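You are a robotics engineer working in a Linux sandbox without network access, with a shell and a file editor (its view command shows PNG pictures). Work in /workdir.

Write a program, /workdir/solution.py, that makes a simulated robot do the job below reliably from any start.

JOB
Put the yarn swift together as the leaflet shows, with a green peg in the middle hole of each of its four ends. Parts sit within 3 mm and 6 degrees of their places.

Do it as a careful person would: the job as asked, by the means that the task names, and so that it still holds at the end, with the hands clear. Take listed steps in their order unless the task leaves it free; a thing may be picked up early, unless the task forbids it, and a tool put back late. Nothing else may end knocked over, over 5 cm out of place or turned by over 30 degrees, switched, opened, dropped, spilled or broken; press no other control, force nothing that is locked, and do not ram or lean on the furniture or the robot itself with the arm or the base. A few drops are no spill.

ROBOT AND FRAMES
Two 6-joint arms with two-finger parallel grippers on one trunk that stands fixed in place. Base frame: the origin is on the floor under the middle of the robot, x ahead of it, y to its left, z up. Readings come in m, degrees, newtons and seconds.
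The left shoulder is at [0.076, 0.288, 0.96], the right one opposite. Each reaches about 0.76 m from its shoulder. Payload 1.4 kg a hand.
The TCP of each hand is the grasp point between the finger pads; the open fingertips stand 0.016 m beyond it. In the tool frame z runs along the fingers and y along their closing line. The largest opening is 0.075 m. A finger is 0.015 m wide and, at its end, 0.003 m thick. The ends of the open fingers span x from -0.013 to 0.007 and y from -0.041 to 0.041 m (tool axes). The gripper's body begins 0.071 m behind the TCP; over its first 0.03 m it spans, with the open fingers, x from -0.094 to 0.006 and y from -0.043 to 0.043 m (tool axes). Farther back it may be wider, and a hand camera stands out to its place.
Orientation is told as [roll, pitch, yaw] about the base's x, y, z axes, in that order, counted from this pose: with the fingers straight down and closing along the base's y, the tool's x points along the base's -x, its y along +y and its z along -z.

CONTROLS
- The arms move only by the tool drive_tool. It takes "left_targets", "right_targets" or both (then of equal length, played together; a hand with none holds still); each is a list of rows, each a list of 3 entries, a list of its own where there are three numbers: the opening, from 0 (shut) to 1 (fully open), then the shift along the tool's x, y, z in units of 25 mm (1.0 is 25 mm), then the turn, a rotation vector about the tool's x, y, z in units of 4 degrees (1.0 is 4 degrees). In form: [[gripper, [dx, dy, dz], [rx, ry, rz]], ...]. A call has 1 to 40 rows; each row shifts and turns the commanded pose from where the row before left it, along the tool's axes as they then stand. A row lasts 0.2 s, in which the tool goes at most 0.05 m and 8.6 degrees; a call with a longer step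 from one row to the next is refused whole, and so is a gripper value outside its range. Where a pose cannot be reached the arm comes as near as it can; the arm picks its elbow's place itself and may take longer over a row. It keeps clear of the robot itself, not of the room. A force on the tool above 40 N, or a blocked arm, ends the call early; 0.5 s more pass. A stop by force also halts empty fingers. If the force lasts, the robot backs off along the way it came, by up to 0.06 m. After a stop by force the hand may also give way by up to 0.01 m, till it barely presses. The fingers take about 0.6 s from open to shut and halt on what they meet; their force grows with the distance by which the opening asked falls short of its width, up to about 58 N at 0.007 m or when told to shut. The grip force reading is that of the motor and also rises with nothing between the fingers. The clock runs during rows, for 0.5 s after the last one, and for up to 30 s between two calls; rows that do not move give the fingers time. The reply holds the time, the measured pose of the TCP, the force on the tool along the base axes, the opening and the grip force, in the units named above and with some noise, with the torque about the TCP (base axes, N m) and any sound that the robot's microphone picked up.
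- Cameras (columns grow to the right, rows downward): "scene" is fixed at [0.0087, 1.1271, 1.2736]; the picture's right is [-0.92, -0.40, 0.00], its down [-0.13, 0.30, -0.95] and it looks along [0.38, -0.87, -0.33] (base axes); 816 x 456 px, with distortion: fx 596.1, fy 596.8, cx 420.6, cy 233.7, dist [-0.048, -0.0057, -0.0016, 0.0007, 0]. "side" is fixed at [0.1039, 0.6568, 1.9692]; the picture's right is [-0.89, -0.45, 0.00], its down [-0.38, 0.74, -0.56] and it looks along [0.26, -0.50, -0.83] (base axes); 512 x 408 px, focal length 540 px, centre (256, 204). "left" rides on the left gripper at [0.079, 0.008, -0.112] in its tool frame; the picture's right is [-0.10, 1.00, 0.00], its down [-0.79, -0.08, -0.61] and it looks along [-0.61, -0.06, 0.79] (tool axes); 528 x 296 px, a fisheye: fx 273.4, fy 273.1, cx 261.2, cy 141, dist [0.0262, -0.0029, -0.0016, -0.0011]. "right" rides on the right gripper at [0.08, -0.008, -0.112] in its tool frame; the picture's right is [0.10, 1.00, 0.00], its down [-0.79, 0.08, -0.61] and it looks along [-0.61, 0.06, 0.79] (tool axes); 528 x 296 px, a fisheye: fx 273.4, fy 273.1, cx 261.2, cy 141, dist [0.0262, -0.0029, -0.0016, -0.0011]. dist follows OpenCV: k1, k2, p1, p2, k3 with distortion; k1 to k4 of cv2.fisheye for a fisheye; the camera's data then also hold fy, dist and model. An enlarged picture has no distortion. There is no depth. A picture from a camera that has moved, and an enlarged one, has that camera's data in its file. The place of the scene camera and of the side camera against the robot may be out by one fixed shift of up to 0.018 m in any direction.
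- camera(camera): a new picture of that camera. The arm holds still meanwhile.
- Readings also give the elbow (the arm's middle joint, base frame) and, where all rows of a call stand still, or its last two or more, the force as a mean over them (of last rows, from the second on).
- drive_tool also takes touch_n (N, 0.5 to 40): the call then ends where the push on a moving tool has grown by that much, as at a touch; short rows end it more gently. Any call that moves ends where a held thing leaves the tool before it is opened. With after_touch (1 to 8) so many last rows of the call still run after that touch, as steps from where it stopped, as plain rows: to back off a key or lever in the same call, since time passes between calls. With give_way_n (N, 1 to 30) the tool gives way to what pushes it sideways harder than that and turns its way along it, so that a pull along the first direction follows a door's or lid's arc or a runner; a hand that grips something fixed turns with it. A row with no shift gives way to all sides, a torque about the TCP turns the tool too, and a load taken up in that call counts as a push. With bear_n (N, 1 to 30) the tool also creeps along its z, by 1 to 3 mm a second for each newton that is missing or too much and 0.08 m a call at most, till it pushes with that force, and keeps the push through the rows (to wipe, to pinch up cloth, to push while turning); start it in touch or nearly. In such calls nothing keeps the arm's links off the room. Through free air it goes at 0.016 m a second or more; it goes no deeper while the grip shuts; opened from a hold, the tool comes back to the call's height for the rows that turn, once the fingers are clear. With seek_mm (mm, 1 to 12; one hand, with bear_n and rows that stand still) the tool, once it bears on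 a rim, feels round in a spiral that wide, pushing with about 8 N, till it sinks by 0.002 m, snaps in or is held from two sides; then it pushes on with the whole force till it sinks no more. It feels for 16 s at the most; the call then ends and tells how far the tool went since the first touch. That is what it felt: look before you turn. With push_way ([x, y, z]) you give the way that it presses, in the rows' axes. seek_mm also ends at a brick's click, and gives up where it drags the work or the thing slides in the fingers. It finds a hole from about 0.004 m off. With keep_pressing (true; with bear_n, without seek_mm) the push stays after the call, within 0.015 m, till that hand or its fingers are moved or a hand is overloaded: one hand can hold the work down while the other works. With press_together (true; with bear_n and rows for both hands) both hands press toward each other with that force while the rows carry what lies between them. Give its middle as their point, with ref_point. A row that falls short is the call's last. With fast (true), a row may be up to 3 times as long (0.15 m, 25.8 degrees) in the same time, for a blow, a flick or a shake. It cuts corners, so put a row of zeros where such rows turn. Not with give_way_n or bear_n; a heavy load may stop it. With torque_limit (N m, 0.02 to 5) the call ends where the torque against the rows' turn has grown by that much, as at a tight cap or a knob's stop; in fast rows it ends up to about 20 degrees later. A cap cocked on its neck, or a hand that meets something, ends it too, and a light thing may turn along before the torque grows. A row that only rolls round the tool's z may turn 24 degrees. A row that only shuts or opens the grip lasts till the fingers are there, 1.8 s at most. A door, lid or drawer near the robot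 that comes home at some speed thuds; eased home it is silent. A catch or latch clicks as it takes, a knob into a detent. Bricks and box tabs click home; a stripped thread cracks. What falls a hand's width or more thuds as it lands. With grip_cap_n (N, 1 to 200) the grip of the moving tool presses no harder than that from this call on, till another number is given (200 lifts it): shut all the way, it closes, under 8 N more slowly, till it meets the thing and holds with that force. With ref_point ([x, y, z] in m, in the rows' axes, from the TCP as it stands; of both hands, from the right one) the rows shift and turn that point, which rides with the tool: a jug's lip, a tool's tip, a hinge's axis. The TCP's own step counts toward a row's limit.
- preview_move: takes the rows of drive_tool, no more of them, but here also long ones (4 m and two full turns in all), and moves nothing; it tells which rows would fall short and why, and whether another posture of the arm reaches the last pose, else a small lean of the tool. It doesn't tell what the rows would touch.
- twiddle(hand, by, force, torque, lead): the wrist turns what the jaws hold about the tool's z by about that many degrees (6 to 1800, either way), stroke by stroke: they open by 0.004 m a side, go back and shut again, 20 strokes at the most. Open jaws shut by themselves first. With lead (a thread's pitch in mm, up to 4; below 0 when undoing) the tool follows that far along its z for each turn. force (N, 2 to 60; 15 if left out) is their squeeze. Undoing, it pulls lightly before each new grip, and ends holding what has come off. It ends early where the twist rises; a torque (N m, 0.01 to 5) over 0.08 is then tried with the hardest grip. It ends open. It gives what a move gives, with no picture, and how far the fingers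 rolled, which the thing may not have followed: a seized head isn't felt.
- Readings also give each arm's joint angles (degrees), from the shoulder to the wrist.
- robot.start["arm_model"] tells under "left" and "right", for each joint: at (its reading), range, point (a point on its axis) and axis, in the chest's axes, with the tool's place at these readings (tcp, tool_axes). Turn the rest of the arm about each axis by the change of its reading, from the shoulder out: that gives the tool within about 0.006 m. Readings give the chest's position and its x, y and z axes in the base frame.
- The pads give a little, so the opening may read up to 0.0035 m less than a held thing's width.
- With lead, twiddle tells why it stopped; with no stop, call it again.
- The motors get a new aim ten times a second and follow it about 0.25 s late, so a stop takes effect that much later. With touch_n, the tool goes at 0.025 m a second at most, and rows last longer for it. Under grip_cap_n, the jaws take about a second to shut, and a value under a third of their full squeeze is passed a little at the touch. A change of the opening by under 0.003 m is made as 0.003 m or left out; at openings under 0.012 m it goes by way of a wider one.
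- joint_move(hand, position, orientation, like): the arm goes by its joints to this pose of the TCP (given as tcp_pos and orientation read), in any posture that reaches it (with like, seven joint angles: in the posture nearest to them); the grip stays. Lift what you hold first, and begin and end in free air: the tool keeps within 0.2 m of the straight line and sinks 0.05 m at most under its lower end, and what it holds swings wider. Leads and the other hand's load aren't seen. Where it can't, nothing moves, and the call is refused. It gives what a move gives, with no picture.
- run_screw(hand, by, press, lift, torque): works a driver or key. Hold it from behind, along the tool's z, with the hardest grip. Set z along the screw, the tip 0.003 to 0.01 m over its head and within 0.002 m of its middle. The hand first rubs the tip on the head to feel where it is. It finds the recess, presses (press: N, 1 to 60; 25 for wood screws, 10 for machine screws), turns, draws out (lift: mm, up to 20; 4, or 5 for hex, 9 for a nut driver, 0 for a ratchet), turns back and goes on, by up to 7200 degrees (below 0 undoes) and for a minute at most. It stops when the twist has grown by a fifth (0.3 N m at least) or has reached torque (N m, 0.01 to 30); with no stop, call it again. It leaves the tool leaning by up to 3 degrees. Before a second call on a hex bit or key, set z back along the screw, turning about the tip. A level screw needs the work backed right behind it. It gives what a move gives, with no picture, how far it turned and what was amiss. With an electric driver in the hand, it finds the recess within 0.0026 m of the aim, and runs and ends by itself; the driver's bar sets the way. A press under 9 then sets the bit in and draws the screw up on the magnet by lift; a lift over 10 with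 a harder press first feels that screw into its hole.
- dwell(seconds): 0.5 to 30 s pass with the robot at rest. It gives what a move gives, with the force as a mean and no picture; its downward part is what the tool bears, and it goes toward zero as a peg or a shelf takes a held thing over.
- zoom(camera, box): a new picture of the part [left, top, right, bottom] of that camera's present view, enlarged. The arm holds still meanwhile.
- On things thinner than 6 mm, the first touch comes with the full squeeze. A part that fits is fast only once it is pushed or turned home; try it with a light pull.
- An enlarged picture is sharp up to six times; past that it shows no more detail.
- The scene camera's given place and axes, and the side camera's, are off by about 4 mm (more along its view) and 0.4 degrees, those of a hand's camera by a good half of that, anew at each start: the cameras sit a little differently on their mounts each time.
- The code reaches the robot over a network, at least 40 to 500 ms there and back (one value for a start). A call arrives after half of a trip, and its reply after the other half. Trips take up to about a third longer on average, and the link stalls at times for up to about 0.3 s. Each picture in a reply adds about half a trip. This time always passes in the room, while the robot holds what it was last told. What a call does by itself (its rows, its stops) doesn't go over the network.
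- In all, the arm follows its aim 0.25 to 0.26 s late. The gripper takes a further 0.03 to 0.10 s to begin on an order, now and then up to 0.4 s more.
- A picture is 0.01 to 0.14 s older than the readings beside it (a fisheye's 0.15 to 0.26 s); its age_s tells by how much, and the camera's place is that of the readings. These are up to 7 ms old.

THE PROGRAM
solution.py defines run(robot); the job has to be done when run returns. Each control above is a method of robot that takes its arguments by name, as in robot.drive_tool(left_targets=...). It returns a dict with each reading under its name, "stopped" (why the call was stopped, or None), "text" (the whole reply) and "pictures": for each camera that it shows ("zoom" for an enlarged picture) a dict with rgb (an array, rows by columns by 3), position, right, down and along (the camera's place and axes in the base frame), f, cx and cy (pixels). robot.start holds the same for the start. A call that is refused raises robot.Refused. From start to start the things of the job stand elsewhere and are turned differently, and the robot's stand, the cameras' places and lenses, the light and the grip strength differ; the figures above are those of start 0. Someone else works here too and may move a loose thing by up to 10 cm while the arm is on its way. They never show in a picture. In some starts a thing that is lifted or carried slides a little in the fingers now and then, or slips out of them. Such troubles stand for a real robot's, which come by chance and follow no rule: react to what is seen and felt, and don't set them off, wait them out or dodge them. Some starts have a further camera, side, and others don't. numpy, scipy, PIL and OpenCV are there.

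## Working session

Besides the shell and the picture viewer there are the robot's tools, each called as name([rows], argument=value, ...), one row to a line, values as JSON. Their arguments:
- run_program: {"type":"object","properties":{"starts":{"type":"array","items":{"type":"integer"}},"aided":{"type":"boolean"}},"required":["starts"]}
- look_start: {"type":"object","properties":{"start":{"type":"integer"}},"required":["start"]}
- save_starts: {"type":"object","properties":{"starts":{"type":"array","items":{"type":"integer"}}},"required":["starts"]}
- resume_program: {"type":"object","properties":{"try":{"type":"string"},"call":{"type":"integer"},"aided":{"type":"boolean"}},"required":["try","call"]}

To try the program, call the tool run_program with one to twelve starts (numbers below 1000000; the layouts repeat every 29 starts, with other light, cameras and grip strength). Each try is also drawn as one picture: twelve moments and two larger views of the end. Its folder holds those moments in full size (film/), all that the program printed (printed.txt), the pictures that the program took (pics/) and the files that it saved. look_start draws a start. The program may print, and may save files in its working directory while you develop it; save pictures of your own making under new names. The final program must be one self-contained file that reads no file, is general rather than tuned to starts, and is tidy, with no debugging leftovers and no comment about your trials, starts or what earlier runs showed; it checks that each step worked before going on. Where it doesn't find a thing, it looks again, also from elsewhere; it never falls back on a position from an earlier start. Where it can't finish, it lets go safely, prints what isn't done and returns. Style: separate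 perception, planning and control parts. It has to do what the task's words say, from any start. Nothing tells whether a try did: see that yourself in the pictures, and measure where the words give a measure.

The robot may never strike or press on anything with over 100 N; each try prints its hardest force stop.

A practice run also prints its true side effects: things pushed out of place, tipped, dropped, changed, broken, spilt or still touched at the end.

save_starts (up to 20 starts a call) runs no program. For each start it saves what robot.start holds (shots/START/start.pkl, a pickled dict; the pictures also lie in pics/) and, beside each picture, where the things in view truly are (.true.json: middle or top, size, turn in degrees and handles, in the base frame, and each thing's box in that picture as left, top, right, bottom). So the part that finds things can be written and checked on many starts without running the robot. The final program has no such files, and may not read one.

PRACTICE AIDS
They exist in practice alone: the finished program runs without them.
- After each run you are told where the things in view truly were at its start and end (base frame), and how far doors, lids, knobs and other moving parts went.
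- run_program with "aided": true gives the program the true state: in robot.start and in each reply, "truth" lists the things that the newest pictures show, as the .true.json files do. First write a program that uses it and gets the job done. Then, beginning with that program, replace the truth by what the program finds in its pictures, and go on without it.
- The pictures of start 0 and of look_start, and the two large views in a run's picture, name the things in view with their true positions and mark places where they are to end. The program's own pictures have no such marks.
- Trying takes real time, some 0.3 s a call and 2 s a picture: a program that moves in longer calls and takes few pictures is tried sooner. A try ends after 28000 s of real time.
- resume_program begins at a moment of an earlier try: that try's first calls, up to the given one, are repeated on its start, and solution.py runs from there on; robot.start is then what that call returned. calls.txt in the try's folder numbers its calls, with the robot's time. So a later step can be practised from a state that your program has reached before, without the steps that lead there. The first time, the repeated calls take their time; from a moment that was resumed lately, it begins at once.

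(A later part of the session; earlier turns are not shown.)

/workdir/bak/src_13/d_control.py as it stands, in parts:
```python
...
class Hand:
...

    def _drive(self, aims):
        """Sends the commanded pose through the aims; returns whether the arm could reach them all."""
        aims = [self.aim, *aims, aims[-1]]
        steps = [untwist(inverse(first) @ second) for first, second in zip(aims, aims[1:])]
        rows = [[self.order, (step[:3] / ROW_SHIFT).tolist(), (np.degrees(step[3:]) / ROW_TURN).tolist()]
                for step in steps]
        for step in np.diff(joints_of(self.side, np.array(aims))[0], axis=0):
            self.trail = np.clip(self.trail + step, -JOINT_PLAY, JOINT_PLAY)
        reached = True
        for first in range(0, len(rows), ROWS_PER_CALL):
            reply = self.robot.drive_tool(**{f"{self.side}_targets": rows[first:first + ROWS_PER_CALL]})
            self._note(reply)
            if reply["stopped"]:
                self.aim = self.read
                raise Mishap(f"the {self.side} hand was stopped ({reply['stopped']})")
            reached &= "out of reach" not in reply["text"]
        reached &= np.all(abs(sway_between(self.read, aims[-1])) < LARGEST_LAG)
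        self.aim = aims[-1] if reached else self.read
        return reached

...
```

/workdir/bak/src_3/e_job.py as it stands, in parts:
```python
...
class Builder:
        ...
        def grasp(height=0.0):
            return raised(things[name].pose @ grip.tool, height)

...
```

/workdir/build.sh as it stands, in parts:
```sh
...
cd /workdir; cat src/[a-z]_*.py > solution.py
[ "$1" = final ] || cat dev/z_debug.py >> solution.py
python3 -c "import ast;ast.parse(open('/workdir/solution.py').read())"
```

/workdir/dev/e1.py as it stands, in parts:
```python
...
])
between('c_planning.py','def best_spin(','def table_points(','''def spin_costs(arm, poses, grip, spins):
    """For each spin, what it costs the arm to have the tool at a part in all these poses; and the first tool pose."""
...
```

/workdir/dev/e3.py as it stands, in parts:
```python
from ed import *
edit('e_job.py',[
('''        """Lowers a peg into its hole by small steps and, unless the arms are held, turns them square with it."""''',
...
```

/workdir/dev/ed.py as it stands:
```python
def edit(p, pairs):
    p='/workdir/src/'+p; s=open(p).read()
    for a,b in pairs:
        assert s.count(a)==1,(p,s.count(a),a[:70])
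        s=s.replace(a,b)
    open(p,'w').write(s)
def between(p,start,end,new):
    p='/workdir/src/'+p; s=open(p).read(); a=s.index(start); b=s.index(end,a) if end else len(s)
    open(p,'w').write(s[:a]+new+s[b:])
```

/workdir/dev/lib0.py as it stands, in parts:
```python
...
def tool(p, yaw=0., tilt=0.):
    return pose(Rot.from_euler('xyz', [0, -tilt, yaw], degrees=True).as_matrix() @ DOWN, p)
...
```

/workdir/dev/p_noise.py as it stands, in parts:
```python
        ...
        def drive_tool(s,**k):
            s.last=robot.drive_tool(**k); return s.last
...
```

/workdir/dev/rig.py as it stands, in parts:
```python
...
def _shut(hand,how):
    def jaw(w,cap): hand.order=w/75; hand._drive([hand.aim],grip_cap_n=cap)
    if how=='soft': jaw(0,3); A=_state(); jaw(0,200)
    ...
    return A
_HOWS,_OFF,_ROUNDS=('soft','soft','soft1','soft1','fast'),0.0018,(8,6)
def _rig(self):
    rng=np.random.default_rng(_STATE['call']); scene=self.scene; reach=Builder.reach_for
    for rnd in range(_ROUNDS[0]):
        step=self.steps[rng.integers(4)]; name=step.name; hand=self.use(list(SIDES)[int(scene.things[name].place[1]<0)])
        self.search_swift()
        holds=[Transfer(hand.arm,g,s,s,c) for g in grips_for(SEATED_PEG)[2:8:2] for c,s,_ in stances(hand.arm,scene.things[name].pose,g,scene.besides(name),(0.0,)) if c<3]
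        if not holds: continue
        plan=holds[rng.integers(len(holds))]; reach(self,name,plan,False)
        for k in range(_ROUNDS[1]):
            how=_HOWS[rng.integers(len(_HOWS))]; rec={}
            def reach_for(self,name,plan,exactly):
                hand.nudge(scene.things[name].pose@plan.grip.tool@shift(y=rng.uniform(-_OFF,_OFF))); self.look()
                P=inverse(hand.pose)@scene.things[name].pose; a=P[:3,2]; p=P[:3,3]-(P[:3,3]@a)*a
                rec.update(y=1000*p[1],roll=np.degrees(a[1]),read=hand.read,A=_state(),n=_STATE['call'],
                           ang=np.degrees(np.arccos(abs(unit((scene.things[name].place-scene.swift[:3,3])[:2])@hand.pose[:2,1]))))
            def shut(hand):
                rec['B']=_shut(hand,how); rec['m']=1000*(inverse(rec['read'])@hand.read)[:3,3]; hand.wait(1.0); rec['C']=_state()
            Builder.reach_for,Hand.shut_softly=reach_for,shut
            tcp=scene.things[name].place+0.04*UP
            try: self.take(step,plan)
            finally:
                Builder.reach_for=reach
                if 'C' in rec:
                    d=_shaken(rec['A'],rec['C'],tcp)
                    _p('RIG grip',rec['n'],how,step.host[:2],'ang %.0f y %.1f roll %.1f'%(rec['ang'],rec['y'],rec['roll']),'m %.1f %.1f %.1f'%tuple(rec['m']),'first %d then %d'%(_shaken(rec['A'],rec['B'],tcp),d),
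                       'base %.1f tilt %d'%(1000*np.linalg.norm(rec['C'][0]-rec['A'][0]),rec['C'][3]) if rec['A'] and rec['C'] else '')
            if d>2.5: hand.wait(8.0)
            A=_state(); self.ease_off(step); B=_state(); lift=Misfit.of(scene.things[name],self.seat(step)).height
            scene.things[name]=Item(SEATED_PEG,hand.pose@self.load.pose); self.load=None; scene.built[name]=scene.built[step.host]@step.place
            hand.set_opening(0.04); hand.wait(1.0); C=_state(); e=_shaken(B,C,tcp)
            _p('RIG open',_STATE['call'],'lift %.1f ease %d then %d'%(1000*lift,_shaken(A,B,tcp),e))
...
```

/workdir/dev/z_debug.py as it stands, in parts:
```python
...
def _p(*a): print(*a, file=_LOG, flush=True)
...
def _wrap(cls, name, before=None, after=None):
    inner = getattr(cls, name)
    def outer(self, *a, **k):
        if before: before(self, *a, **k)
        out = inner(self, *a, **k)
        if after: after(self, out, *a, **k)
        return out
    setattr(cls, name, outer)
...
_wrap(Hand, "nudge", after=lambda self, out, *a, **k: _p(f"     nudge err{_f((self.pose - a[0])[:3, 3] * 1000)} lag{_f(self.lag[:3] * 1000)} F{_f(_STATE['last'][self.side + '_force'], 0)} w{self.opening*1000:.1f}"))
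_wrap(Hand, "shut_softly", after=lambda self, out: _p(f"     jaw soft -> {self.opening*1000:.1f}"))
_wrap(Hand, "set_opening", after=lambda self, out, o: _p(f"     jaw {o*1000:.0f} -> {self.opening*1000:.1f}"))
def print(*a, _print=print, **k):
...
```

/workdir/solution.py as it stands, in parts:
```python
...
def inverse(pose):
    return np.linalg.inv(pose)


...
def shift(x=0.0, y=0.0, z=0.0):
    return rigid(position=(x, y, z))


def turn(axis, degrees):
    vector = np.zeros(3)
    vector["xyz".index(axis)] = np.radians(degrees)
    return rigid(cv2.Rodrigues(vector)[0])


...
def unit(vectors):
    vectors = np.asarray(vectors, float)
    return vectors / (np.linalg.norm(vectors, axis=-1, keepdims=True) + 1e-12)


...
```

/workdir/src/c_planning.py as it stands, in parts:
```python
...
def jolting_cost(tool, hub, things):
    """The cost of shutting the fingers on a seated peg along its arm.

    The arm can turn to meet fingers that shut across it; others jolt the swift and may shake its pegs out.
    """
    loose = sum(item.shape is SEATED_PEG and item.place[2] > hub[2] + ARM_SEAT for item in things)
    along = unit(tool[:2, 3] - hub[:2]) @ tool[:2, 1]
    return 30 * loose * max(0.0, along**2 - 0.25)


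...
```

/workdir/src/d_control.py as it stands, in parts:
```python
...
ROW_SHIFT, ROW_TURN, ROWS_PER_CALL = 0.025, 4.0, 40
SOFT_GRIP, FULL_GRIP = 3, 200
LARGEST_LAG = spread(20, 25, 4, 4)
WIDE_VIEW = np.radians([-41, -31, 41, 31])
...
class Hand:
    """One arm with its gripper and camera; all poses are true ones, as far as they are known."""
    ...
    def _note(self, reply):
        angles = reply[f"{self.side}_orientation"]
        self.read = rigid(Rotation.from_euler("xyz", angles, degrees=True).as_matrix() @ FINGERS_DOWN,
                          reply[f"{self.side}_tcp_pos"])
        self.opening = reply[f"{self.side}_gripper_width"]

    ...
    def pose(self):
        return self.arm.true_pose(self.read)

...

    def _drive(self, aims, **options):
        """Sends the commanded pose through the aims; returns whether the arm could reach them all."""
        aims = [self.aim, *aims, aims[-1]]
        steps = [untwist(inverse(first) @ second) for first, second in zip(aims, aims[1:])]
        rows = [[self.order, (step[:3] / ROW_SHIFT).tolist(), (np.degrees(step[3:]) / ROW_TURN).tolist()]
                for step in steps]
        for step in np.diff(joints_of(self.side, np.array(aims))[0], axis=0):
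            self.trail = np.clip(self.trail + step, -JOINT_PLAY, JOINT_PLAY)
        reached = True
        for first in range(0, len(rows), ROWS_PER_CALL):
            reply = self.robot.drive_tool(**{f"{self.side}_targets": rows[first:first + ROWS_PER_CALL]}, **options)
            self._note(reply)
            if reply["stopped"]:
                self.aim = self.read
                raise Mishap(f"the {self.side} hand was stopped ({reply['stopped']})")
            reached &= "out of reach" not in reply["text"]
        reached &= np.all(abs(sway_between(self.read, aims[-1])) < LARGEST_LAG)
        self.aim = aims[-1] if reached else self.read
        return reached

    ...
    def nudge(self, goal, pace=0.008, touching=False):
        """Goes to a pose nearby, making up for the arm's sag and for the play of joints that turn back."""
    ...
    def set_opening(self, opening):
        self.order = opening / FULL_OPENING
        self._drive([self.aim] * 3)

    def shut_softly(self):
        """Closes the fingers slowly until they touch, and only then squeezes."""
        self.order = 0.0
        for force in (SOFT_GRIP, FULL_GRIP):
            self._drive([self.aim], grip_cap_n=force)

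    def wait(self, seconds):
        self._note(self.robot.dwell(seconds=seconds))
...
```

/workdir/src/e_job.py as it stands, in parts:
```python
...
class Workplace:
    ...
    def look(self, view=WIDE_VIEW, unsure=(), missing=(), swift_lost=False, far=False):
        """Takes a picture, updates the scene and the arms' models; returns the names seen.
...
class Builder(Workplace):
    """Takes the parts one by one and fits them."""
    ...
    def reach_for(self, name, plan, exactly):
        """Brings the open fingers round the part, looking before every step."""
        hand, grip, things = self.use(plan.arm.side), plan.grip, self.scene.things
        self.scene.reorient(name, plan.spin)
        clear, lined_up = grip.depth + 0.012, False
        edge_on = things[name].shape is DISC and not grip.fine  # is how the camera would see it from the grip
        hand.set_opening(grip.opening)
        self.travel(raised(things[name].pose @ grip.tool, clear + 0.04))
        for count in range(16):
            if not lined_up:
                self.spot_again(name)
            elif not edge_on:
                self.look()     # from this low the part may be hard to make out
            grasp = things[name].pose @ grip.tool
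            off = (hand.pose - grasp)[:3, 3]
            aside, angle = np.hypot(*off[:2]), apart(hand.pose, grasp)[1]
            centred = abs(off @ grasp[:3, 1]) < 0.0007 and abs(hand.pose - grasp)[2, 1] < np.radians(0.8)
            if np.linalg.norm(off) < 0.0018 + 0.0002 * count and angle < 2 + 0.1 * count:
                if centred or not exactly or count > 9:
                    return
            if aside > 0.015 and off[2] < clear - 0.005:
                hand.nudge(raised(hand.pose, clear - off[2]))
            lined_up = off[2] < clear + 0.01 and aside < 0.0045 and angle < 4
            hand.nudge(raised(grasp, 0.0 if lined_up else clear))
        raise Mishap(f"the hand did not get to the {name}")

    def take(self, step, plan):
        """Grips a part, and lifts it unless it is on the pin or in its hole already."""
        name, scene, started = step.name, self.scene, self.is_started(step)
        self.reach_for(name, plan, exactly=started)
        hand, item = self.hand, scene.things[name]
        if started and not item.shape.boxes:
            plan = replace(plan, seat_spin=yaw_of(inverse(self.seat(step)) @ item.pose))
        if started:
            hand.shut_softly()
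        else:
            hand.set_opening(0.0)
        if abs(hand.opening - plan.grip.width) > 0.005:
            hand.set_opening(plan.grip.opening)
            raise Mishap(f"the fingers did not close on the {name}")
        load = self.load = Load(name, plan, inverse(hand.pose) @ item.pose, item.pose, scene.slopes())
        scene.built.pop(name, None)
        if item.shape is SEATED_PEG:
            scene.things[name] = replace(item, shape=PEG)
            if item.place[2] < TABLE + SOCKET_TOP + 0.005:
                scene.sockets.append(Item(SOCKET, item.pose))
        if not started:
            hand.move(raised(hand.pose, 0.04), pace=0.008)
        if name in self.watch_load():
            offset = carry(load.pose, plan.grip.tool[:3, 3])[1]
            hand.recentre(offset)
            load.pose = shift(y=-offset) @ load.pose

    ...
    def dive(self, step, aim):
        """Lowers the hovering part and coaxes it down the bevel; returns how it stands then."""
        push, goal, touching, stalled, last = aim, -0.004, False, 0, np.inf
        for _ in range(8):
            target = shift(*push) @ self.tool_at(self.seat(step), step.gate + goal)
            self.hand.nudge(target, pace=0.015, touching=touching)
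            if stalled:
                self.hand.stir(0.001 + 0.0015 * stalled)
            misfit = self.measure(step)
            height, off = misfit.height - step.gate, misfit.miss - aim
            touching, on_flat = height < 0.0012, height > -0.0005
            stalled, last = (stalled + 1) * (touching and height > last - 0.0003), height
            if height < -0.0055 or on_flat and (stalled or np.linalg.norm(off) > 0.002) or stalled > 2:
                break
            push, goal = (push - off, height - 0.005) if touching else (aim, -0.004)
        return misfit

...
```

```bash
cd /workdir; python3 - <<'E'
import sys; sys.path.insert(0,'dev')
from ed import *
edit('d_control.py',[
('SOFT_GRIP, FULL_GRIP = 3, 200\n',''),
('''    def shut_softly(self):
        """Closes the fingers slowly until they touch, and only then squeezes."""
        self.order = 0.0
        for force in (SOFT_GRIP, FULL_GRIP):
            self._drive([self.aim], grip_cap_n=force)

''',''),
('def _drive(self, aims, **options):','def _drive(self, aims):'),
('rows[first:first + ROWS_PER_CALL]}, **options)','rows[first:first + ROWS_PER_CALL]})'),
])
edit('e_job.py',[
('''        """Brings the open fingers round the part, looking before every step."""''',
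'''        """Brings the open fingers round the part, looking before every step.

        A part on the swift has to be exactly between them: one finger ahead of the other shakes the loose pegs out.
        """'''),
('for count in range(16):\n            if not lined_up:','for count in range(24 if exactly else 16):\n            if not lined_up:'),
('''            centred = abs(off @ grasp[:3, 1]) < 0.0007 and abs(hand.pose - grasp)[2, 1] < np.radians(0.8)
            if np.linalg.norm(off) < 0.0018 + 0.0002 * count and angle < 2 + 0.1 * count:
                if centred or not exactly or count > 9:
                    return
''','''            near = np.linalg.norm(off) < (0.0025 if exactly else 0.0018) + 0.0002 * count and angle < 2 + 0.1 * count
            centred = (abs(off @ grasp[:3, 1]) < 0.0003 + 0.00003 * count
                       and abs(hand.pose - grasp)[2, 1] < np.radians(0.7 + 0.03 * count))
            if near and (centred or not exactly):
                return
'''),
('''        if started:
            hand.shut_softly()
        else:
            hand.set_opening(0.0)
''','''        hand.set_opening(0.0)
'''),
])
edit('c_planning.py',[('''    The arm can turn to meet fingers that shut across it; others jolt the swift and may shake its pegs out.''',
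'''    The arm can turn to meet fingers that shut across it; along it, they can only jolt the whole swift.''')])
s=open('dev/z_debug.py').read()
s=s.replace('''_wrap(Hand, "shut_softly", after=lambda self, out: _p(f"     jaw soft -> {self.opening*1000:.1f}"))\n''','')
open('dev/z_debug.py','w').write(s)
s=open('dev/rig.py').read()
s=s.replace("def jaw(w,cap): hand.order=w/75; hand._drive([hand.aim],grip_cap_n=cap)",
 "def jaw(w,cap): hand.order=w/75; hand._note(hand.robot.drive_tool(**{hand.side+'_targets':[[w/75,[0,0,0],[0,0,0]]]*2},grip_cap_n=cap))")
s=s.replace("_HOWS,_OFF,_ROUNDS=('soft','soft','soft1','soft1','fast'),0.0018,(8,6)","_HOWS,_OFF,_ROUNDS=('fast','fast','cap8'),0.0,(7,6)")
s=s.replace("""                hand.nudge(scene.things[name].pose@plan.grip.tool@shift(y=rng.uniform(-_OFF,_OFF))); self.look()
                P=inverse(hand.pose)@scene.things[name].pose; a=P[:3,2]; p=P[:3,3]-(P[:3,3]@a)*a
""","""                for _ in range(8):
                    hand.nudge(scene.things[name].pose@plan.grip.tool); self.look()
                    P=inverse(hand.pose)@scene.things[name].pose; a=P[:3,2]; p=P[:3,3]-(P[:3,3]@a)*a
                    if abs(p[1])<0.0012: break
""")
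s=s.replace("""            def shut(hand):
                rec['B']""","""            def shut(hand,w):
                Hand.set_opening=_set_opening
                rec['B']""")
s=s.replace("Builder.reach_for,Hand.shut_softly=reach_for,shut","Builder.reach_for,Hand.set_opening=reach_for,shut")
s=s.replace("                Builder.reach_for=reach\n","                Builder.reach_for,Hand.set_opening=reach,_set_opening\n")
s=s.replace("def _rig(self):","_set_opening=Hand.set_opening\ndef _rig(self):")
s=s.replace("""        if not holds: continue
""","""        rad=unit((scene.things[name].place-scene.swift[:3,3])[:2])
        holds=[h for h in holds if (abs(rad@(scene.things[name].pose@turn('z',h.spin)@h.grip.tool)[:2,1])>0.75)==(rnd%3==2)]
        if not holds: continue
""").replace("if c<3]","if c<8]")
open('dev/rig.py','w').write(s)
E
./build.sh; python3 dev/lint.py; grep -A12 "^RIG ended" runs/065_start188/trace.txt | cut -c1-200; python3 dev/sm.py 065 2>&1 | cut -c1-330; python3 dev/resume.py 060_start183 303; cat dev/rig.py >> solution.py; echo '_ROUNDS=(3,2)' >> solution.py
```

```text
unused: []
RIG ended ~~~^^^^^^^^^^
  File "solution.py", line 2633, in _shut
    if how=='soft1': jaw(0,1); A=_state(); jaw(0,200)
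                     ~~~^^^^^
  File "solution.py", line 2631, in jaw
    def jaw(w,cap): hand.order=w/75; hand._drive([hand.aim],grip_cap_n=cap)
                                     ~~~~~~~~~~~^^^^^^^^^^^^^^^^^^^^^^^^^^^
  File "solution.py", line 1666, in _drive
    raise Mishap(f"the {self.side} hand was stopped ({reply['stopped']})")
<run_path>.Mishap: the left hand was stopped (stopped in row 2 (left hand): the held thing left the tool; the commanded pose is now the measured one)

     jaw 40 -> 40.1
SAID The yarn swift is together.
== 186: | crf#12 L15d | di#39 R28c22d | loa#68 L15dss | upa#105 L15d | fip#135 R35 | fop#181 R42c16L42 | sep#236 R35L28 | thp#289 R20L20 <BUILT 347 (4, [822, 822, 822, 822], 0)>  SS L20 SS  <The yarn swift is together.>  END real 1287s cpu 83s calls 376 Wmax 4.0
== 187: | crf#12 L15d | di#51 R28c22ds | loa#85 L15ds | upa#121 L15d | sep#151 R35 | thp#191 R35L20 | fip#254 R42L35 | fop#315 R20L20 <BUILT 371 (4, [822, 822, 822, 822], 0)>  SS R20R20R20 SS  SS L35 SS  <The yarn swift is together.>  END real 1410s cpu 102s calls 442 Wmax 7.0
== 188: | ba#15 L15 | crf#35 L15d | di#62  LOSE R42L22c21d | loa#119 L15d | upa#152 L15d | thp#188 L35 | fop#237 R42c28L35 | sep#297 R28L20 | fip#364 R28L20 <BUILT 516 (4, [822, 822, 822, 822], 0)>  SS L20 <The yarn swift is together.>  END real 1872s cpu 136s calls 532 Wmax 5.0
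== 189: | ba#15 R15 | crf#41 L25d | di#76 R28c47d | loa#105 L15ds | upa#141 L15d | sep#173 R20 | fop#211 R28L42 | fip#266 R28L28 | thp#315 R20L20 <BUILT 375 (4, [822, 822, 822, 822], 0)>  SS L35 <The yarn swift is together.>  END real 1667s cpu 90s calls 394 Wmax 4.0
== 190: | ba#12 R15 | crf#32 L15ds | di#63 R22c21d | loa#98 L15d | upa#128 L15d | fip#154 R20 | thp#186 R35L10 | fop#235 R10L20 | sep#286 R28L35 <BUILT 346 (4, [822, 822, 822, 822], 0)>  SS R20R20R20R20R20R20 SS L28L28 <The yarn swift is together.>  END real 1704s cpu 113s calls 445 Wmax 2.0
== 191: | ba#15 L35 | crf#35 L15d | di#69  LOSE R42L22c21d | loa#115 L15d | upa#144 L15d | thp#172 R20 | sep#222 R42c25L42 | fop#299 R28L20 | fip#350 R28L20 <BUILT 416 (4, [822, 822, 822, 822], 0)>  SS R20R20R20R20R20R20 SS R28R28R28R28R28R28 SS L28L28L28L28L28L28 SS L35L35 SS  <The yarn swift is together.>  END real 2451s cpu 1
== 192: | ba#12 L15 LOSE  <the base is not where it was.> L15 | crf#38 L15 <the left hand was stopped (stopped in row 9 (left hand): the>  LOSE L15c133L15ds | di#117 R15c21d | loa#150 L15 <the left hand was stopped (stopped in row 8 (left hand): the>  LOSE L15ds | upa#198 L15d | thp#228 R28 | sep#266 R42c17L42 | fip#327 R20L20 |
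== 203: | ba#15 R15 | crf#38 L25d | di#79  LOSE R35R15c19d | loa#133 L25 <the left hand was stopped (stopped in row 7 (left hand): the>  LOSE L25dds | upa#202 L25dssd | thp#256 R28 | fop#298 R35L20 | fip#365 R42c21L42 | sep#437 R20L20 <BUILT 501 (4, [822, 822, 822, 822], 0)>  SS R35R35R35R35R35R35 SS  <The yarn swift is together
== 204: | ba#15 L15 | crf#39 L15d | di#66 R15c20d | loa#97 L15ds | upa#130 L15d | thp#162 R20 | sep#196 R28L42 | fop#247 R20L20 | fip#302 R28L28 <BUILT 360 (4, [822, 822, 822, 822], 0)>  SS R35R35R35R35R35R35 SS R20R20R20R20R20R20 SS L35L35L35L35L35 SS  <The yarn swift is together.>  END real 1870s cpu 116s calls 570 Wmax 9.0
== 205: | ba#12 L15 | crf#31 L15d | di#65 R22c31d | loa#94 L15d | upa#129 L15d | sep#161 L28 | fop#198 R42c30L35 | fip#251 R28L20 | thp#316 R28L20 <BUILT 372 (4, [822, 822, 822, 822], 0)>  SS R35R35R35R35R35 SS  <The yarn swift is together.>  END real 1498s cpu 112s calls 440 Wmax 30.0
== 206: | ba#15 L15 | crf#35 L15d | di#68  LOSE R42L15c19d | loa#121 L15d | upa#152 L25d | fip#188 R28 | sep#224 R42c32L42 | fop#287 R28 LOSE  <the fourth peg is not where it was.> R28L28 | thp#345 R20L20 <BUILT 399 (4, [822, 822, 822, 822], 0)>  SS R35R35R35R35R35R35 SS L20L20L20L20 SS  <The yarn swift is together.>  END real 1
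== 207: | ba#21 R25 | crf#44 L35d | di#89  LOSE R47c27R22c21ds | loa#147 L25d | upa#173 L35d | fop#203 R35 | sep#241 R35L20 | thp#292 R42c30L42 | fip#346 R20L28 <BUILT 415 (4, [822, 822, 822, 822], 0)>  SS R35R35R35R35R35R35 SS R20R20R20R20R20R20 SS R20R20R20R20R20R20 SS  <The yarn swift is together.>  END real 2088s cpu 159s ca
```

resume_program(try="runs/060_start183", call=303, aided=true)

```text
start 183: the program ran to its end; ended at 785 s after 173 calls; force stops 0; side effects: none; picture: runs/066_start183/film.png
truly, at the start (base frame, m): swift base middle [0.408, -0.045, 0.77], turned 162.0 degrees; dark cross foot middle [0.454, 0.302, 0.763], turned 2.0 degrees; bearing disc middle [0.612, -0.124, 0.749], turned -95.0 degrees; swift arm middle [0.452, 0.382, 0.763], turned 2.0 degrees; swift arm middle [0.449, 0.462, 0.763], turned 2.0 degrees; green yarn peg middle [0.378, -0.213, 0.798], turned -88.0 degrees; green yarn peg middle [0.38, -0.313, 0.798], turned -88.0 degrees; green yarn peg middle [0.478, -0.21, 0.798], turned -88.0 degrees; green yarn peg middle [0.48, -0.31, 0.798], turned -88.0 degrees; swift peg board middle [0.479, -0.27, 0.752], turned -88.0 degrees; swift bar board middle [0.452, 0.382, 0.747], turned -88.0 degrees
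truly, at the end (base frame, m): swift base middle [0.418, 0.008, 0.77], turned 104.0 degrees; dark cross foot middle [0.418, 0.008, 0.749], turned 14.0 degrees; bearing disc middle [0.417, 0.009, 0.764], turned -49.0 degrees; swift arm middle [0.418, 0.008, 0.779], turned -77.0 degrees; swift arm middle [0.417, 0.008, 0.779], turned 13.0 degrees; green yarn peg middle [0.52, 0.032, 0.822], turned -91.0 degrees; green yarn peg middle [0.441, -0.095, 0.822], turned -59.0 degrees; green yarn peg middle [0.395, 0.11, 0.822], turned -56.0 degrees; green yarn peg middle [0.315, -0.016, 0.822], turned -46.0 degrees; closet door middle [0.327, -0.666, 1.056], slid to 0.88 (shut 0.0, open 0.88); swift bar board middle [0.452, 0.382, 0.747], turned -88.0 degrees; swift peg board middle [0.478, -0.27, 0.752], turned -88.0 degrees
truly, parts that move: closet door slides from 0 (shut) to 880 (open) mm: 880 at the start, 880 to 880 on the way, 880 at the end
BUILT 81 (4, [822, 822, 822, 822], 0)
The yarn swift is together.
```

```bash
cd /workdir; grep -A8 "^RIG ended" runs/066_start183/trace.txt; grep "^RIG\|END" runs/066_start183/trace.txt; sed -n 10,30p runs/066_start183/trace.txt | cut -c1-140
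```

```text
RIG grip 92 fast lo ang 75 y -0.6 roll 0.1 m -1.2 -0.6 0.6 first 0 then 0 base 0.0 tilt 0
RIG open 98 lift 0.7 ease 1 then 0
RIG grip 101 fast lo ang 89 y 0.5 roll 0.2 m -1.6 -0.6 0.4 first 0 then 0 base 0.0 tilt 0
RIG open 107 lift 1.2 ease 0 then 0
RIG grip 121 fast lo ang 75 y 0.6 roll -0.1 m -0.2 0.2 0.2 first 0 then 0 base 0.0 tilt 0
RIG open 127 lift -1.1 ease 0 then 0
RIG grip 131 fast lo ang 90 y 0.9 roll 0.1 m -0.3 -0.4 0.7 first 0 then 0 base 0.0 tilt 0
RIG open 137 lift 0.1 ease 0 then 0
RIG grip 153 fast lo ang 15 y -1.0 roll -0.1 m -0.8 -0.1 0.1 first 0 then 0 base 0.0 tilt 0
RIG open 159 lift 0.5 ease 0 then 0
RIG grip 162 fast lo ang 89 y 0.1 roll 1.2 m -2.1 -0.5 0.8 first 1 then 1 base 0.0 tilt 0
RIG open 168 lift 1.1 ease 0 then 0
END real 591s cpu 38s calls 173
  #10 r p293 W[5 1] h8.7 m[154.0 -303.2] l1.1 t0.0 above10.8 dt[9.00 9.00] spin-3.0
   > steady left tilt 28 spin 330
TAKE third peg #10 t=515.9 left tilt 28 x0 spins 330 330 cost 2 at [0.524 0.031 0.788]
     jaw 40 -> 39.8
  #13 l p482 lo99 up99 p396 W[4 1] spin-3.4
     nudge err[0.2 -0.4 3.2] lag[-1.2 -1.8 1.3] F[2 -1 1] w39.8
  #15 l ba99 p499 ft99 lo99 up98 p399 W[3 1] spin-3.2
     nudge err[-0.0 -1.0 -1.6] lag[-0.6 -2.1 -1.3] F[-2 2 1] w39.8
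  #17 l ba91 ft99 lo99 up99 p395 W[3 1] spin-3.2
     jaw 0 -> 14.8
  #19 l ba94 ft99 lo99 up99 p399 W[3 1] h1.2 m[-0.3 -0.1] l2.4 t0.0 above-1.0 dt[0.00 -1.40] spin-3.4
     nudge err[-1.0 0.7 1.4] lag[-0.1 -0.1 1.9] F[-0 -0 1] w14.4
  #22 r ba90 p199 p276 p491 ft78 lo98 up99 W[3 1] h38.0 m[-0.9 -0.1] l2.2 t0.0 above40.9 dt[0.04 -1.13] spin-3.3
   > plug_in
  #23 r ba92 p199 p287 lo84 up99 W[3 1] h36.6 m[0.4 0.3] l0.9 t0.0 above39.5 dt[-0.08 -1.09] spin-3.4
     nudge err[0.6 -0.9 -0.6] lag[1.0 -0.8 0.6] F[1 1 0] w14.4
  #25 r ba96 p291 lo96 up99 W[3 1] h20.0 m[-3.1 -2.5] l2.0 t0.0 above22.9 dt[-0.13 -1.08] spin-3.3
     nudge err[-0.2 0.2 -0.2] lag[0.6 0.3 1.0] F[-0 1 0] w14.4
  #27 r ba93 p294 lo96 up98 W[4 -0] h16.2 m[0.1 1.3] l2.4 t0.0 above18.9 dt[-0.21 -1.04] spin-3.4
     nudge err[0.4 0.6 1.2] lag[0.9 0.1 1.0] F[0 1 -1] w14.4
  #29 r ba92 p294 lo97 up96 W[4 -0] h14.7 m[0.1 -0.0] l1.5 t0.0 above17.2 dt[-0.17 -0.95] spin-3.4
```

```bash
cd /workdir/dev; python3 rat.py 188 384 512 | grep " z " | cut -c1-175; grep -n "sound_out" ../runs/065_start188/trace.txt; grep -n "W\[-\?[0-9][0-9] \|W\[-\?[0-9]* -\?[0-9][0-9]\]" ../runs/065_start205/trace.txt | head
```

```text
385 z        b435,46 a0/-45/0 a0/45/0 p0/-73/0 p0/-60/0 p0/-61/0  
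387 z        b435,46 a0/-45/0 a0/45/0 p0/-73/0 p0/-60/0 p0/-61/0  
390 z        b435,46 a0/-45/0 a0/45/1 p0/-73/0 p-2/-60/0 p0/-61/0 jaw soft ->  h0.9 m[-0.2 0.3] l1.7 t0.0 above-0.6 dt[0.30 -1.01]
393 z        b435,46 a0/-45/0 a0/45/1 p40/-28/1 p0/-73/0 p-2/-60/0 p0/-61/0   h38.0 m[1.2 -1.5] l1.3 t0.0 above40.4 dt[-0.18 -1.31]
394 z        b435,46 a0/-45/0 a0/45/1 p40/-28/1 p0/-73/0 p-2/-60/0 p0/-60/0 plug_in  h38.0 m[1.2 -1.4] l1.4 t0.0 above40.3 dt[-0.13 -1.28]
396 z        b435,46 a0/-45/0 a0/45/1 p22/-28/0 p0/-73/0 p-2/-60/0 p0/-60/0   h19.9 m[-0.0 1.3] l1.4 t0.0 above22.2 dt[-0.12 -1.28]
398 z        b435,46 a0/-45/0 a0/45/1 p20/-29/0 p0/-73/0 p-2/-60/0 p0/-60/0   h17.6 m[-1.5 1.9] l0.9 t0.0 above19.7 dt[0.23 -1.13]
400 z        b435,46 a0/-45/0 a0/45/1 p19/-29/0 p0/-73/0 p-2/-60/0 p0/-60/0   h17.5 m[-0.0 1.4] l0.8 t0.0 above19.4 dt[0.25 -1.03]
402 z        b435,46 a0/-45/0 a0/45/1 p19/-29/0 p0/-73/0 p-1/-60/0 p0/-60/0   h17.2 m[0.8 0.8] l0.9 t0.0 above18.9 dt[0.22 -0.87]
404 z        b435,46 a0/-45/0 a0/45/1 p18/-29/0 p0/-73/0 p-1/-60/0 p0/-60/0   h17.0 m[0.8 0.7] l0.8 t0.0 above18.4 dt[0.25 -0.77]
406 z        b435,46 a0/-45/0 a0/45/0 p17/-29/0 p0/-73/0 p-1/-60/0 p0/-60/0   h16.9 m[0.6 0.6] l0.3 t0.0 above17.5 dt[0.20 -0.30]
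408 z        b435,46 a0/-45/0 a0/45/0 p17/-29/0 p0/-73/0 p-1/-60/0 p0/-60/0   h16.8 m[0.5 0.5] l0.2 t0.0 above17.2 dt[0.24 -0.24]
411 z        b435,46 a0/-45/0 a0/45/0 p21/-29/1 p0/-73/0 p0/-60/0 p0/-60/0   h20.9 m[-2.8 1.6] l0.6 t0.0 above21.4 dt[0.23 -0.22]
412 z        b435,46 a0/-45/0 a0/45/0 p21/-29/1 p0/-73/0 p0/-60/0 p0/-60/0   h20.9 m[-2.7 1.6] l0.6 t0.0 above21.4 dt[0.25 -0.24]
414 z        b435,46 a0/-45/0 a0/45/0 p17/-29/0 p0/-73/0 p-1/-60/0 p0/-60/0   h16.7 m[0.0 0.8] l0.1 t0.0 above17.3 dt[0.27 -0.31]
416 z        b435,46 a0/-45/0 a0/45/0 p17/-29/0 p0/-73/0 p0/-60/0 p0/-60/0   h16.4 m[0.2 0.5] l0.1 t0.0 above16.9 dt[0.24 -0.29]
418 z        b435,46 a0/-45/0 a0/45/0 p17/-29/0 p0/-73/0 p0/-60/0 p0/-60/0   h16.4 m[0.2 0.4] l0.2 t0.0 above16.9 dt[0.23 -0.22]
420 z        b435,46 a0/-45/0 a0/45/0 p16/-29/0 p0/-73/0 p0/-60/0 p0/-60/0   h16.2 m[0.2 0.4] l0.0 t0.0 above16.4 dt[0.22 -0.11]
422 z        b435,46 a0/-45/0 a0/45/0 p16/-29/0 p0/-73/0 p0/-60/0 p0/-61/0   h16.3 m[0.2 0.4] l0.3 t0.0 above16.2 dt[0.23 -0.03]
424 z        b435,46 a0/-45/0 a0/45/0 p16/-29/0 p0/-73/0 p0/-60/0 p0/-61/0   h16.2 m[0.2 0.4] l0.4 t0.0 above16.1 dt[0.24 -0.01]
426 z        b435,46 a0/-45/0 a0/45/0 p16/-29/0 p0/-73/0 p0/-60/0 p0/-61/0   h16.3 m[0.1 0.3] l0.3 t0.0 above16.1 dt[0.24 0.11]
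428 z        b435,46 a0/-45/0 a0/45/0 p16/-29/0 p0/-73/0 p0/-60/0 p0/-61/0   h16.2 m[0.1 0.3] l0.4 t0.0 above16.0 dt[0.25 0.08]
430 z        b435,46 a0/-45/0 a0/44/0 p16/-29/1 p0/-73/0 p0/-60/0 p0/-61/0   h16.2 m[0.1 0.4] l0.9 t0.0 above16.0 dt[0.22 0.09]
433 z        b435,46 a0/-46/0 a0/44/0 p20/-29/1 p0/-73/0 p0/-60/0 p0/-61/0   h20.0 m[-2.3 1.8] l1.1 t0.0 above19.9 dt[0.24 0.07]
434 z        b435,46 a0/-46/0 a0/44/0 p20/-29/1 p0/-73/0 p0/-60/0 p0/-61/0   h20.0 m[-2.2 1.9] l1.1 t0.0 above19.9 dt[0.25 0.06]
436 z        b435,46 a0/-46/0 a0/44/0 p21/-29/0 p0/-73/0 p0/-60/0 p0/-61/0   h21.0 m[1.2 0.4] l0.4 t0.0 above20.9 dt[0.30 0.05]
438 z        b435,46 a0/-46/0 a0/45/0 p20/-29/1 p0/-73/0 p0/-60/0 p0/-61/0   h19.7 m[3.7 0.5] l0.3 t0.0 above19.7 dt[0.27 0.02]
440 z        b435,46 a0/-46/0 a0/45/0 p17/-29/0 p0/-73/0 p0/-60/0 p0/-61/0   h17.1 m[-0.5 2.0] l0.4 t0.0 above17.0 dt[0.26 0.03]
442 z        b435,46 a0/-46/0 a0/45/0 p19/-29/1 p0/-73/0 p0/-60/0 p0/-61/0   h19.1 m[3.5 0.7] l0.1 t0.0 above19.1 dt[0.25 0.04]
444 z        b435,46 a0/-46/0 a0/45/0 p17/-29/1 p0/-73/0 p0/-60/0 p0/-61/0   h16.9 m[1.3 1.3] l0.1 t0.0 above16.9 dt[0.25 0.00]
446 z        b435,46 a0/-46/0 a0/45/0 p18/-29/0 p0/-73/0 p0/-60/0 p0/-61/0   h17.4 m[-1.4 1.6] l0.5 t0.0 above17.4 dt[0.24 -0.01]
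448 z        b435,46 a0/-46/0 a0/45/0 p19/-29/1 p0/-73/0 p0/-60/0 p0/-61/0   h19.0 m[2.1 0.5] l0.1 t0.0 above19.0 dt[0.02 -0.04]
450 z        b435,46 a0/-46/0 a0/45/0 p18/-29/1 p0/-73/0 p0/-60/0 p0/-61/0   h17.5 m[0.4 1.1] l0.1 t0.0 above17.6 dt[0.27 -0.07]
452 z        b435,46 a0/-45/0 a0/45/0 p17/-29/1 p0/-73/0 p0/-60/0 p0/-61/0   h16.5 m[1.0 0.8] l0.2 t0.0 above16.4 dt[0.25 -0.02]
454 z        b435,46 a0/-46/0 a0/45/0 p17/-29/1 p0/-73/0 p0/-61/0 p0/-61/0   h16.3 m[0.9 0.8] l0.3 t0.0 above16.2 dt[0.24 0.03]
456 z        b435,46 a0/-45/0 a0/45/0 p16/-29/1 p0/-73/0 p0/-61/0 p0/-61/0   h16.1 m[0.7 0.6] l0.3 t0.0 above15.9 dt[0.10 0.08]
458 z        b435,46 a0/-45/0 a0/45/0 p16/-29/1 p0/-73/0 p0/-61/0 p0/-61/0   h15.9 m[0.6 0.6] l0.5 t0.0 above15.8 dt[0.15 0.07]
461 z        b435,46 a0/-45/0 a0/45/0 p20/-29/1 p0/-73/0 p0/-61/0 p0/-61/0   h19.9 m[-3.0 1.4] l1.0 t0.0 above19.8 dt[0.22 0.06]
462 z        b435,46 a0/-45/0 a0/45/0 p20/-29/1 p0/-73/0 p0/-61/0 p0/-61/0   h19.8 m[-2.9 1.4] l1.0 t0.0 above19.6 hand[-0.7 0.1 -0.6][0
464 z        b435,46 a0/-45/0 a0/45/0 p17/-29/1 p0/-73/0 p0/-61/0 p0/-61/0   h16.7 m[0.9 0.8] l0.4 t0.0 above16.6 hand[-0.7 0.1 -0.6][0.
466 z        b435,46 a0/-45/0 a0/45/0 p17/-29/1 p0/-73/0 p0/-61/0 p0/-61/0   h16.7 m[1.6 0.7] l0.1 t0.0 above16.5 hand[-0.7 0.1 -0.6][0.
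468 z        b435,46 a0/-45/0 a0/45/0 p17/-29/1 p0/-73/0 p0/-61/0 p0/-61/0   h16.7 m[1.6 0.6] l0.2 t0.0 above16.6 hand[-0.7 0.1 -0.6][0.
470 z        b435,46 a0/-45/0 a0/45/0 p17/-29/1 p0/-73/0 p0/-61/0 p0/-61/0   h16.6 m[1.7 0.6] l0.2 t0.0 above16.4 hand[-0.7 0.1 -0.6][0.
472 z        b435,46 a0/-45/0 a0/45/0 p17/-29/1 p0/-73/0 p0/-61/0 p0/-61/0   h16.7 m[1.8 0.6] l0.3 t0.0 above16.4 hand[-0.7 0.1 -0.6][0.
474 z        b435,46 a0/-45/0 a0/45/0 p17/-29/1 p0/-73/0 p0/-61/0 p0/-61/0   h16.6 m[1.9 0.6] l0.1 t0.0 above16.3 hand[-0.8 0.1 -0.6][0.
477 z        b435,46 a0/-45/0 a0/45/0 p21/-28/1 p0/-73/0 p0/-61/0 p0/-61/0   h20.3 m[-1.7 1.7] l0.7 t0.0 above20.1 hand[-0.8 0.1 -0.6][0
478 z        b435,46 a0/-45/0 a0/45/0 p21/-28/1 p0/-73/0 p0/-61/0 p0/-61/0   h20.3 m[-1.7 1.7] l0.7 t0.0 above20.1 hand[-0.8 0.1 -0.6][0
480 z        b435,46 a0/-45/0 a0/45/0 p17/-29/1 p0/-73/0 p0/-61/0 p0/-61/0   h17.1 m[2.0 1.4] l0.3 t0.0 above17.0 hand[-0.8 0.1 -0.6][0.
482 z        b435,46 a0/-45/0 a0/45/0 p20/-29/1 p0/-73/0 p0/-61/0 p0/-61/0   h20.0 m[-0.5 -0.8] l0.0 t0.0 above19.9 hand[-0.8 0.1 -0.6][
484 z        b435,46 a0/-45/0 a0/45/0 p17/-28/1 p0/-73/0 p0/-61/0 p0/-61/0   h16.6 m[1.8 0.3] l0.1 t0.0 above16.5 hand[-0.8 0.1 -0.6][0.
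486 z        b435,46 a0/-45/0 a0/45/0 p17/-28/1 p0/-73/0 p0/-61/0 p0/-61/0   h16.6 m[1.8 0.3] l0.0 t0.0 above16.5 hand[-0.8 0.1 -0.6][0.
488 z        b435,46 a0/-45/0 a0/45/0 p17/-29/1 p0/-73/0 p0/-61/0 p0/-61/0   h16.5 m[1.8 0.3] l0.1 t0.0 above16.2 hand[-0.8 0.1 -0.6][0.
490 z        b435,46 a0/-45/0 a0/45/0 p17/-29/1 p0/-73/0 p0/-61/0 p0/-61/0   h16.5 m[-1.1 1.2] l0.3 t0.0 above16.4 hand[-0.8 0.1 -0.6][0
492 z        b435,46 a0/-45/0 a0/45/0 p19/-28/1 p0/-73/0 p0/-61/0 p0/-61/0   h18.4 m[0.5 1.8] l0.3 t0.0 above18.2 hand[-0.8 0.1 -0.6][0.
494 z        b435,46 a0/-45/0 a0/45/0 p20/-29/1 p0/-73/0 p0/-61/0 p0/-61/0   h19.2 m[1.4 -0.6] l0.3 t0.0 above19.1 hand[-0.8 0.1 -0.6][0
496 z        b435,46 a0/-45/0 a0/45/0 p15/-29/1 p0/-73/0 p0/-61/0 p0/-61/0   h14.2 m[-0.3 0.3] l0.1 t0.0 above14.1 hand[-0.8 0.1 -0.6][0
498 z        b435,46 a0/-45/0 a0/45/0 p10/-28/1 p0/-73/0 p0/-61/0 p0/-61/0   h9.7 m[-0.3 0.3] l0.5 t0.0 above9.7 hand[-0.9 0.1 -0.6][0.2
500 z        b435,46 a0/-45/0 a0/45/0 p8/-28/1 p0/-73/0 p0/-61/0 p0/-61/0   h8.0 m[0.0 0.3] l0.2 t0.0 above7.9 hand[-0.8 0.1 -0.6][0.2 
502 z        b435,46 a0/-45/0 a0/45/0 p5/-28/1 p0/-73/0 p0/-61/0 p0/-61/0   h4.3 m[-0.1 -0.2] l0.4 t0.0 above4.3 hand[-0.9 0.1 -0.6][-0
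504 z        b435,46 a0/-45/0 a0/45/0 p3/-28/2 p0/-73/0 p0/-61/0 p0/-61/0   h2.0 m[0.2 0.2] l0.3 t0.0 above2.1 hand[-0.9 0.2 -0.6][0.0 
506 z        b435,46 a0/-45/0 a0/45/0 p1/-28/1 p0/-73/0 p0/-61/0 p0/-61/0   h0.1 m[-0.1 0.2] l0.2 t0.0 above0.2 hand[-1.1 0.1 -0.5][-0.
509 z        b435,46 a0/-45/0 a0/45/0 p0/-28/0 p0/-73/0 p0/-61/0 p0/-61/0 let_go jaw 40 -> ease_off  h0.7 m[-0.2 0.3] l1.0 t0.0 above0.8 dt[9.00 0.02]
408:    sound_out [-0.2 -0.5] droop [0.0] [0.1 0.0 -0.2][-0.0 0.0 -0.0]
430:    sound_out [-0.6 0.2] droop [0.1] [0.6 0.2 -0.6][0.0 0.0 -0.0]
458:    sound_out [-0.2 0.2] droop [0.1] [0.2 0.1 -0.2][-0.0 -0.0 -0.0]
474:    sound_out [0.6 0.3] droop [0.2] [-0.6 -0.2 0.6][-0.0 0.0 0.0]
422:  #428 r p360 lo75 ba61 W[30 -22] dt[-3.78 9.00] spin8.2
```

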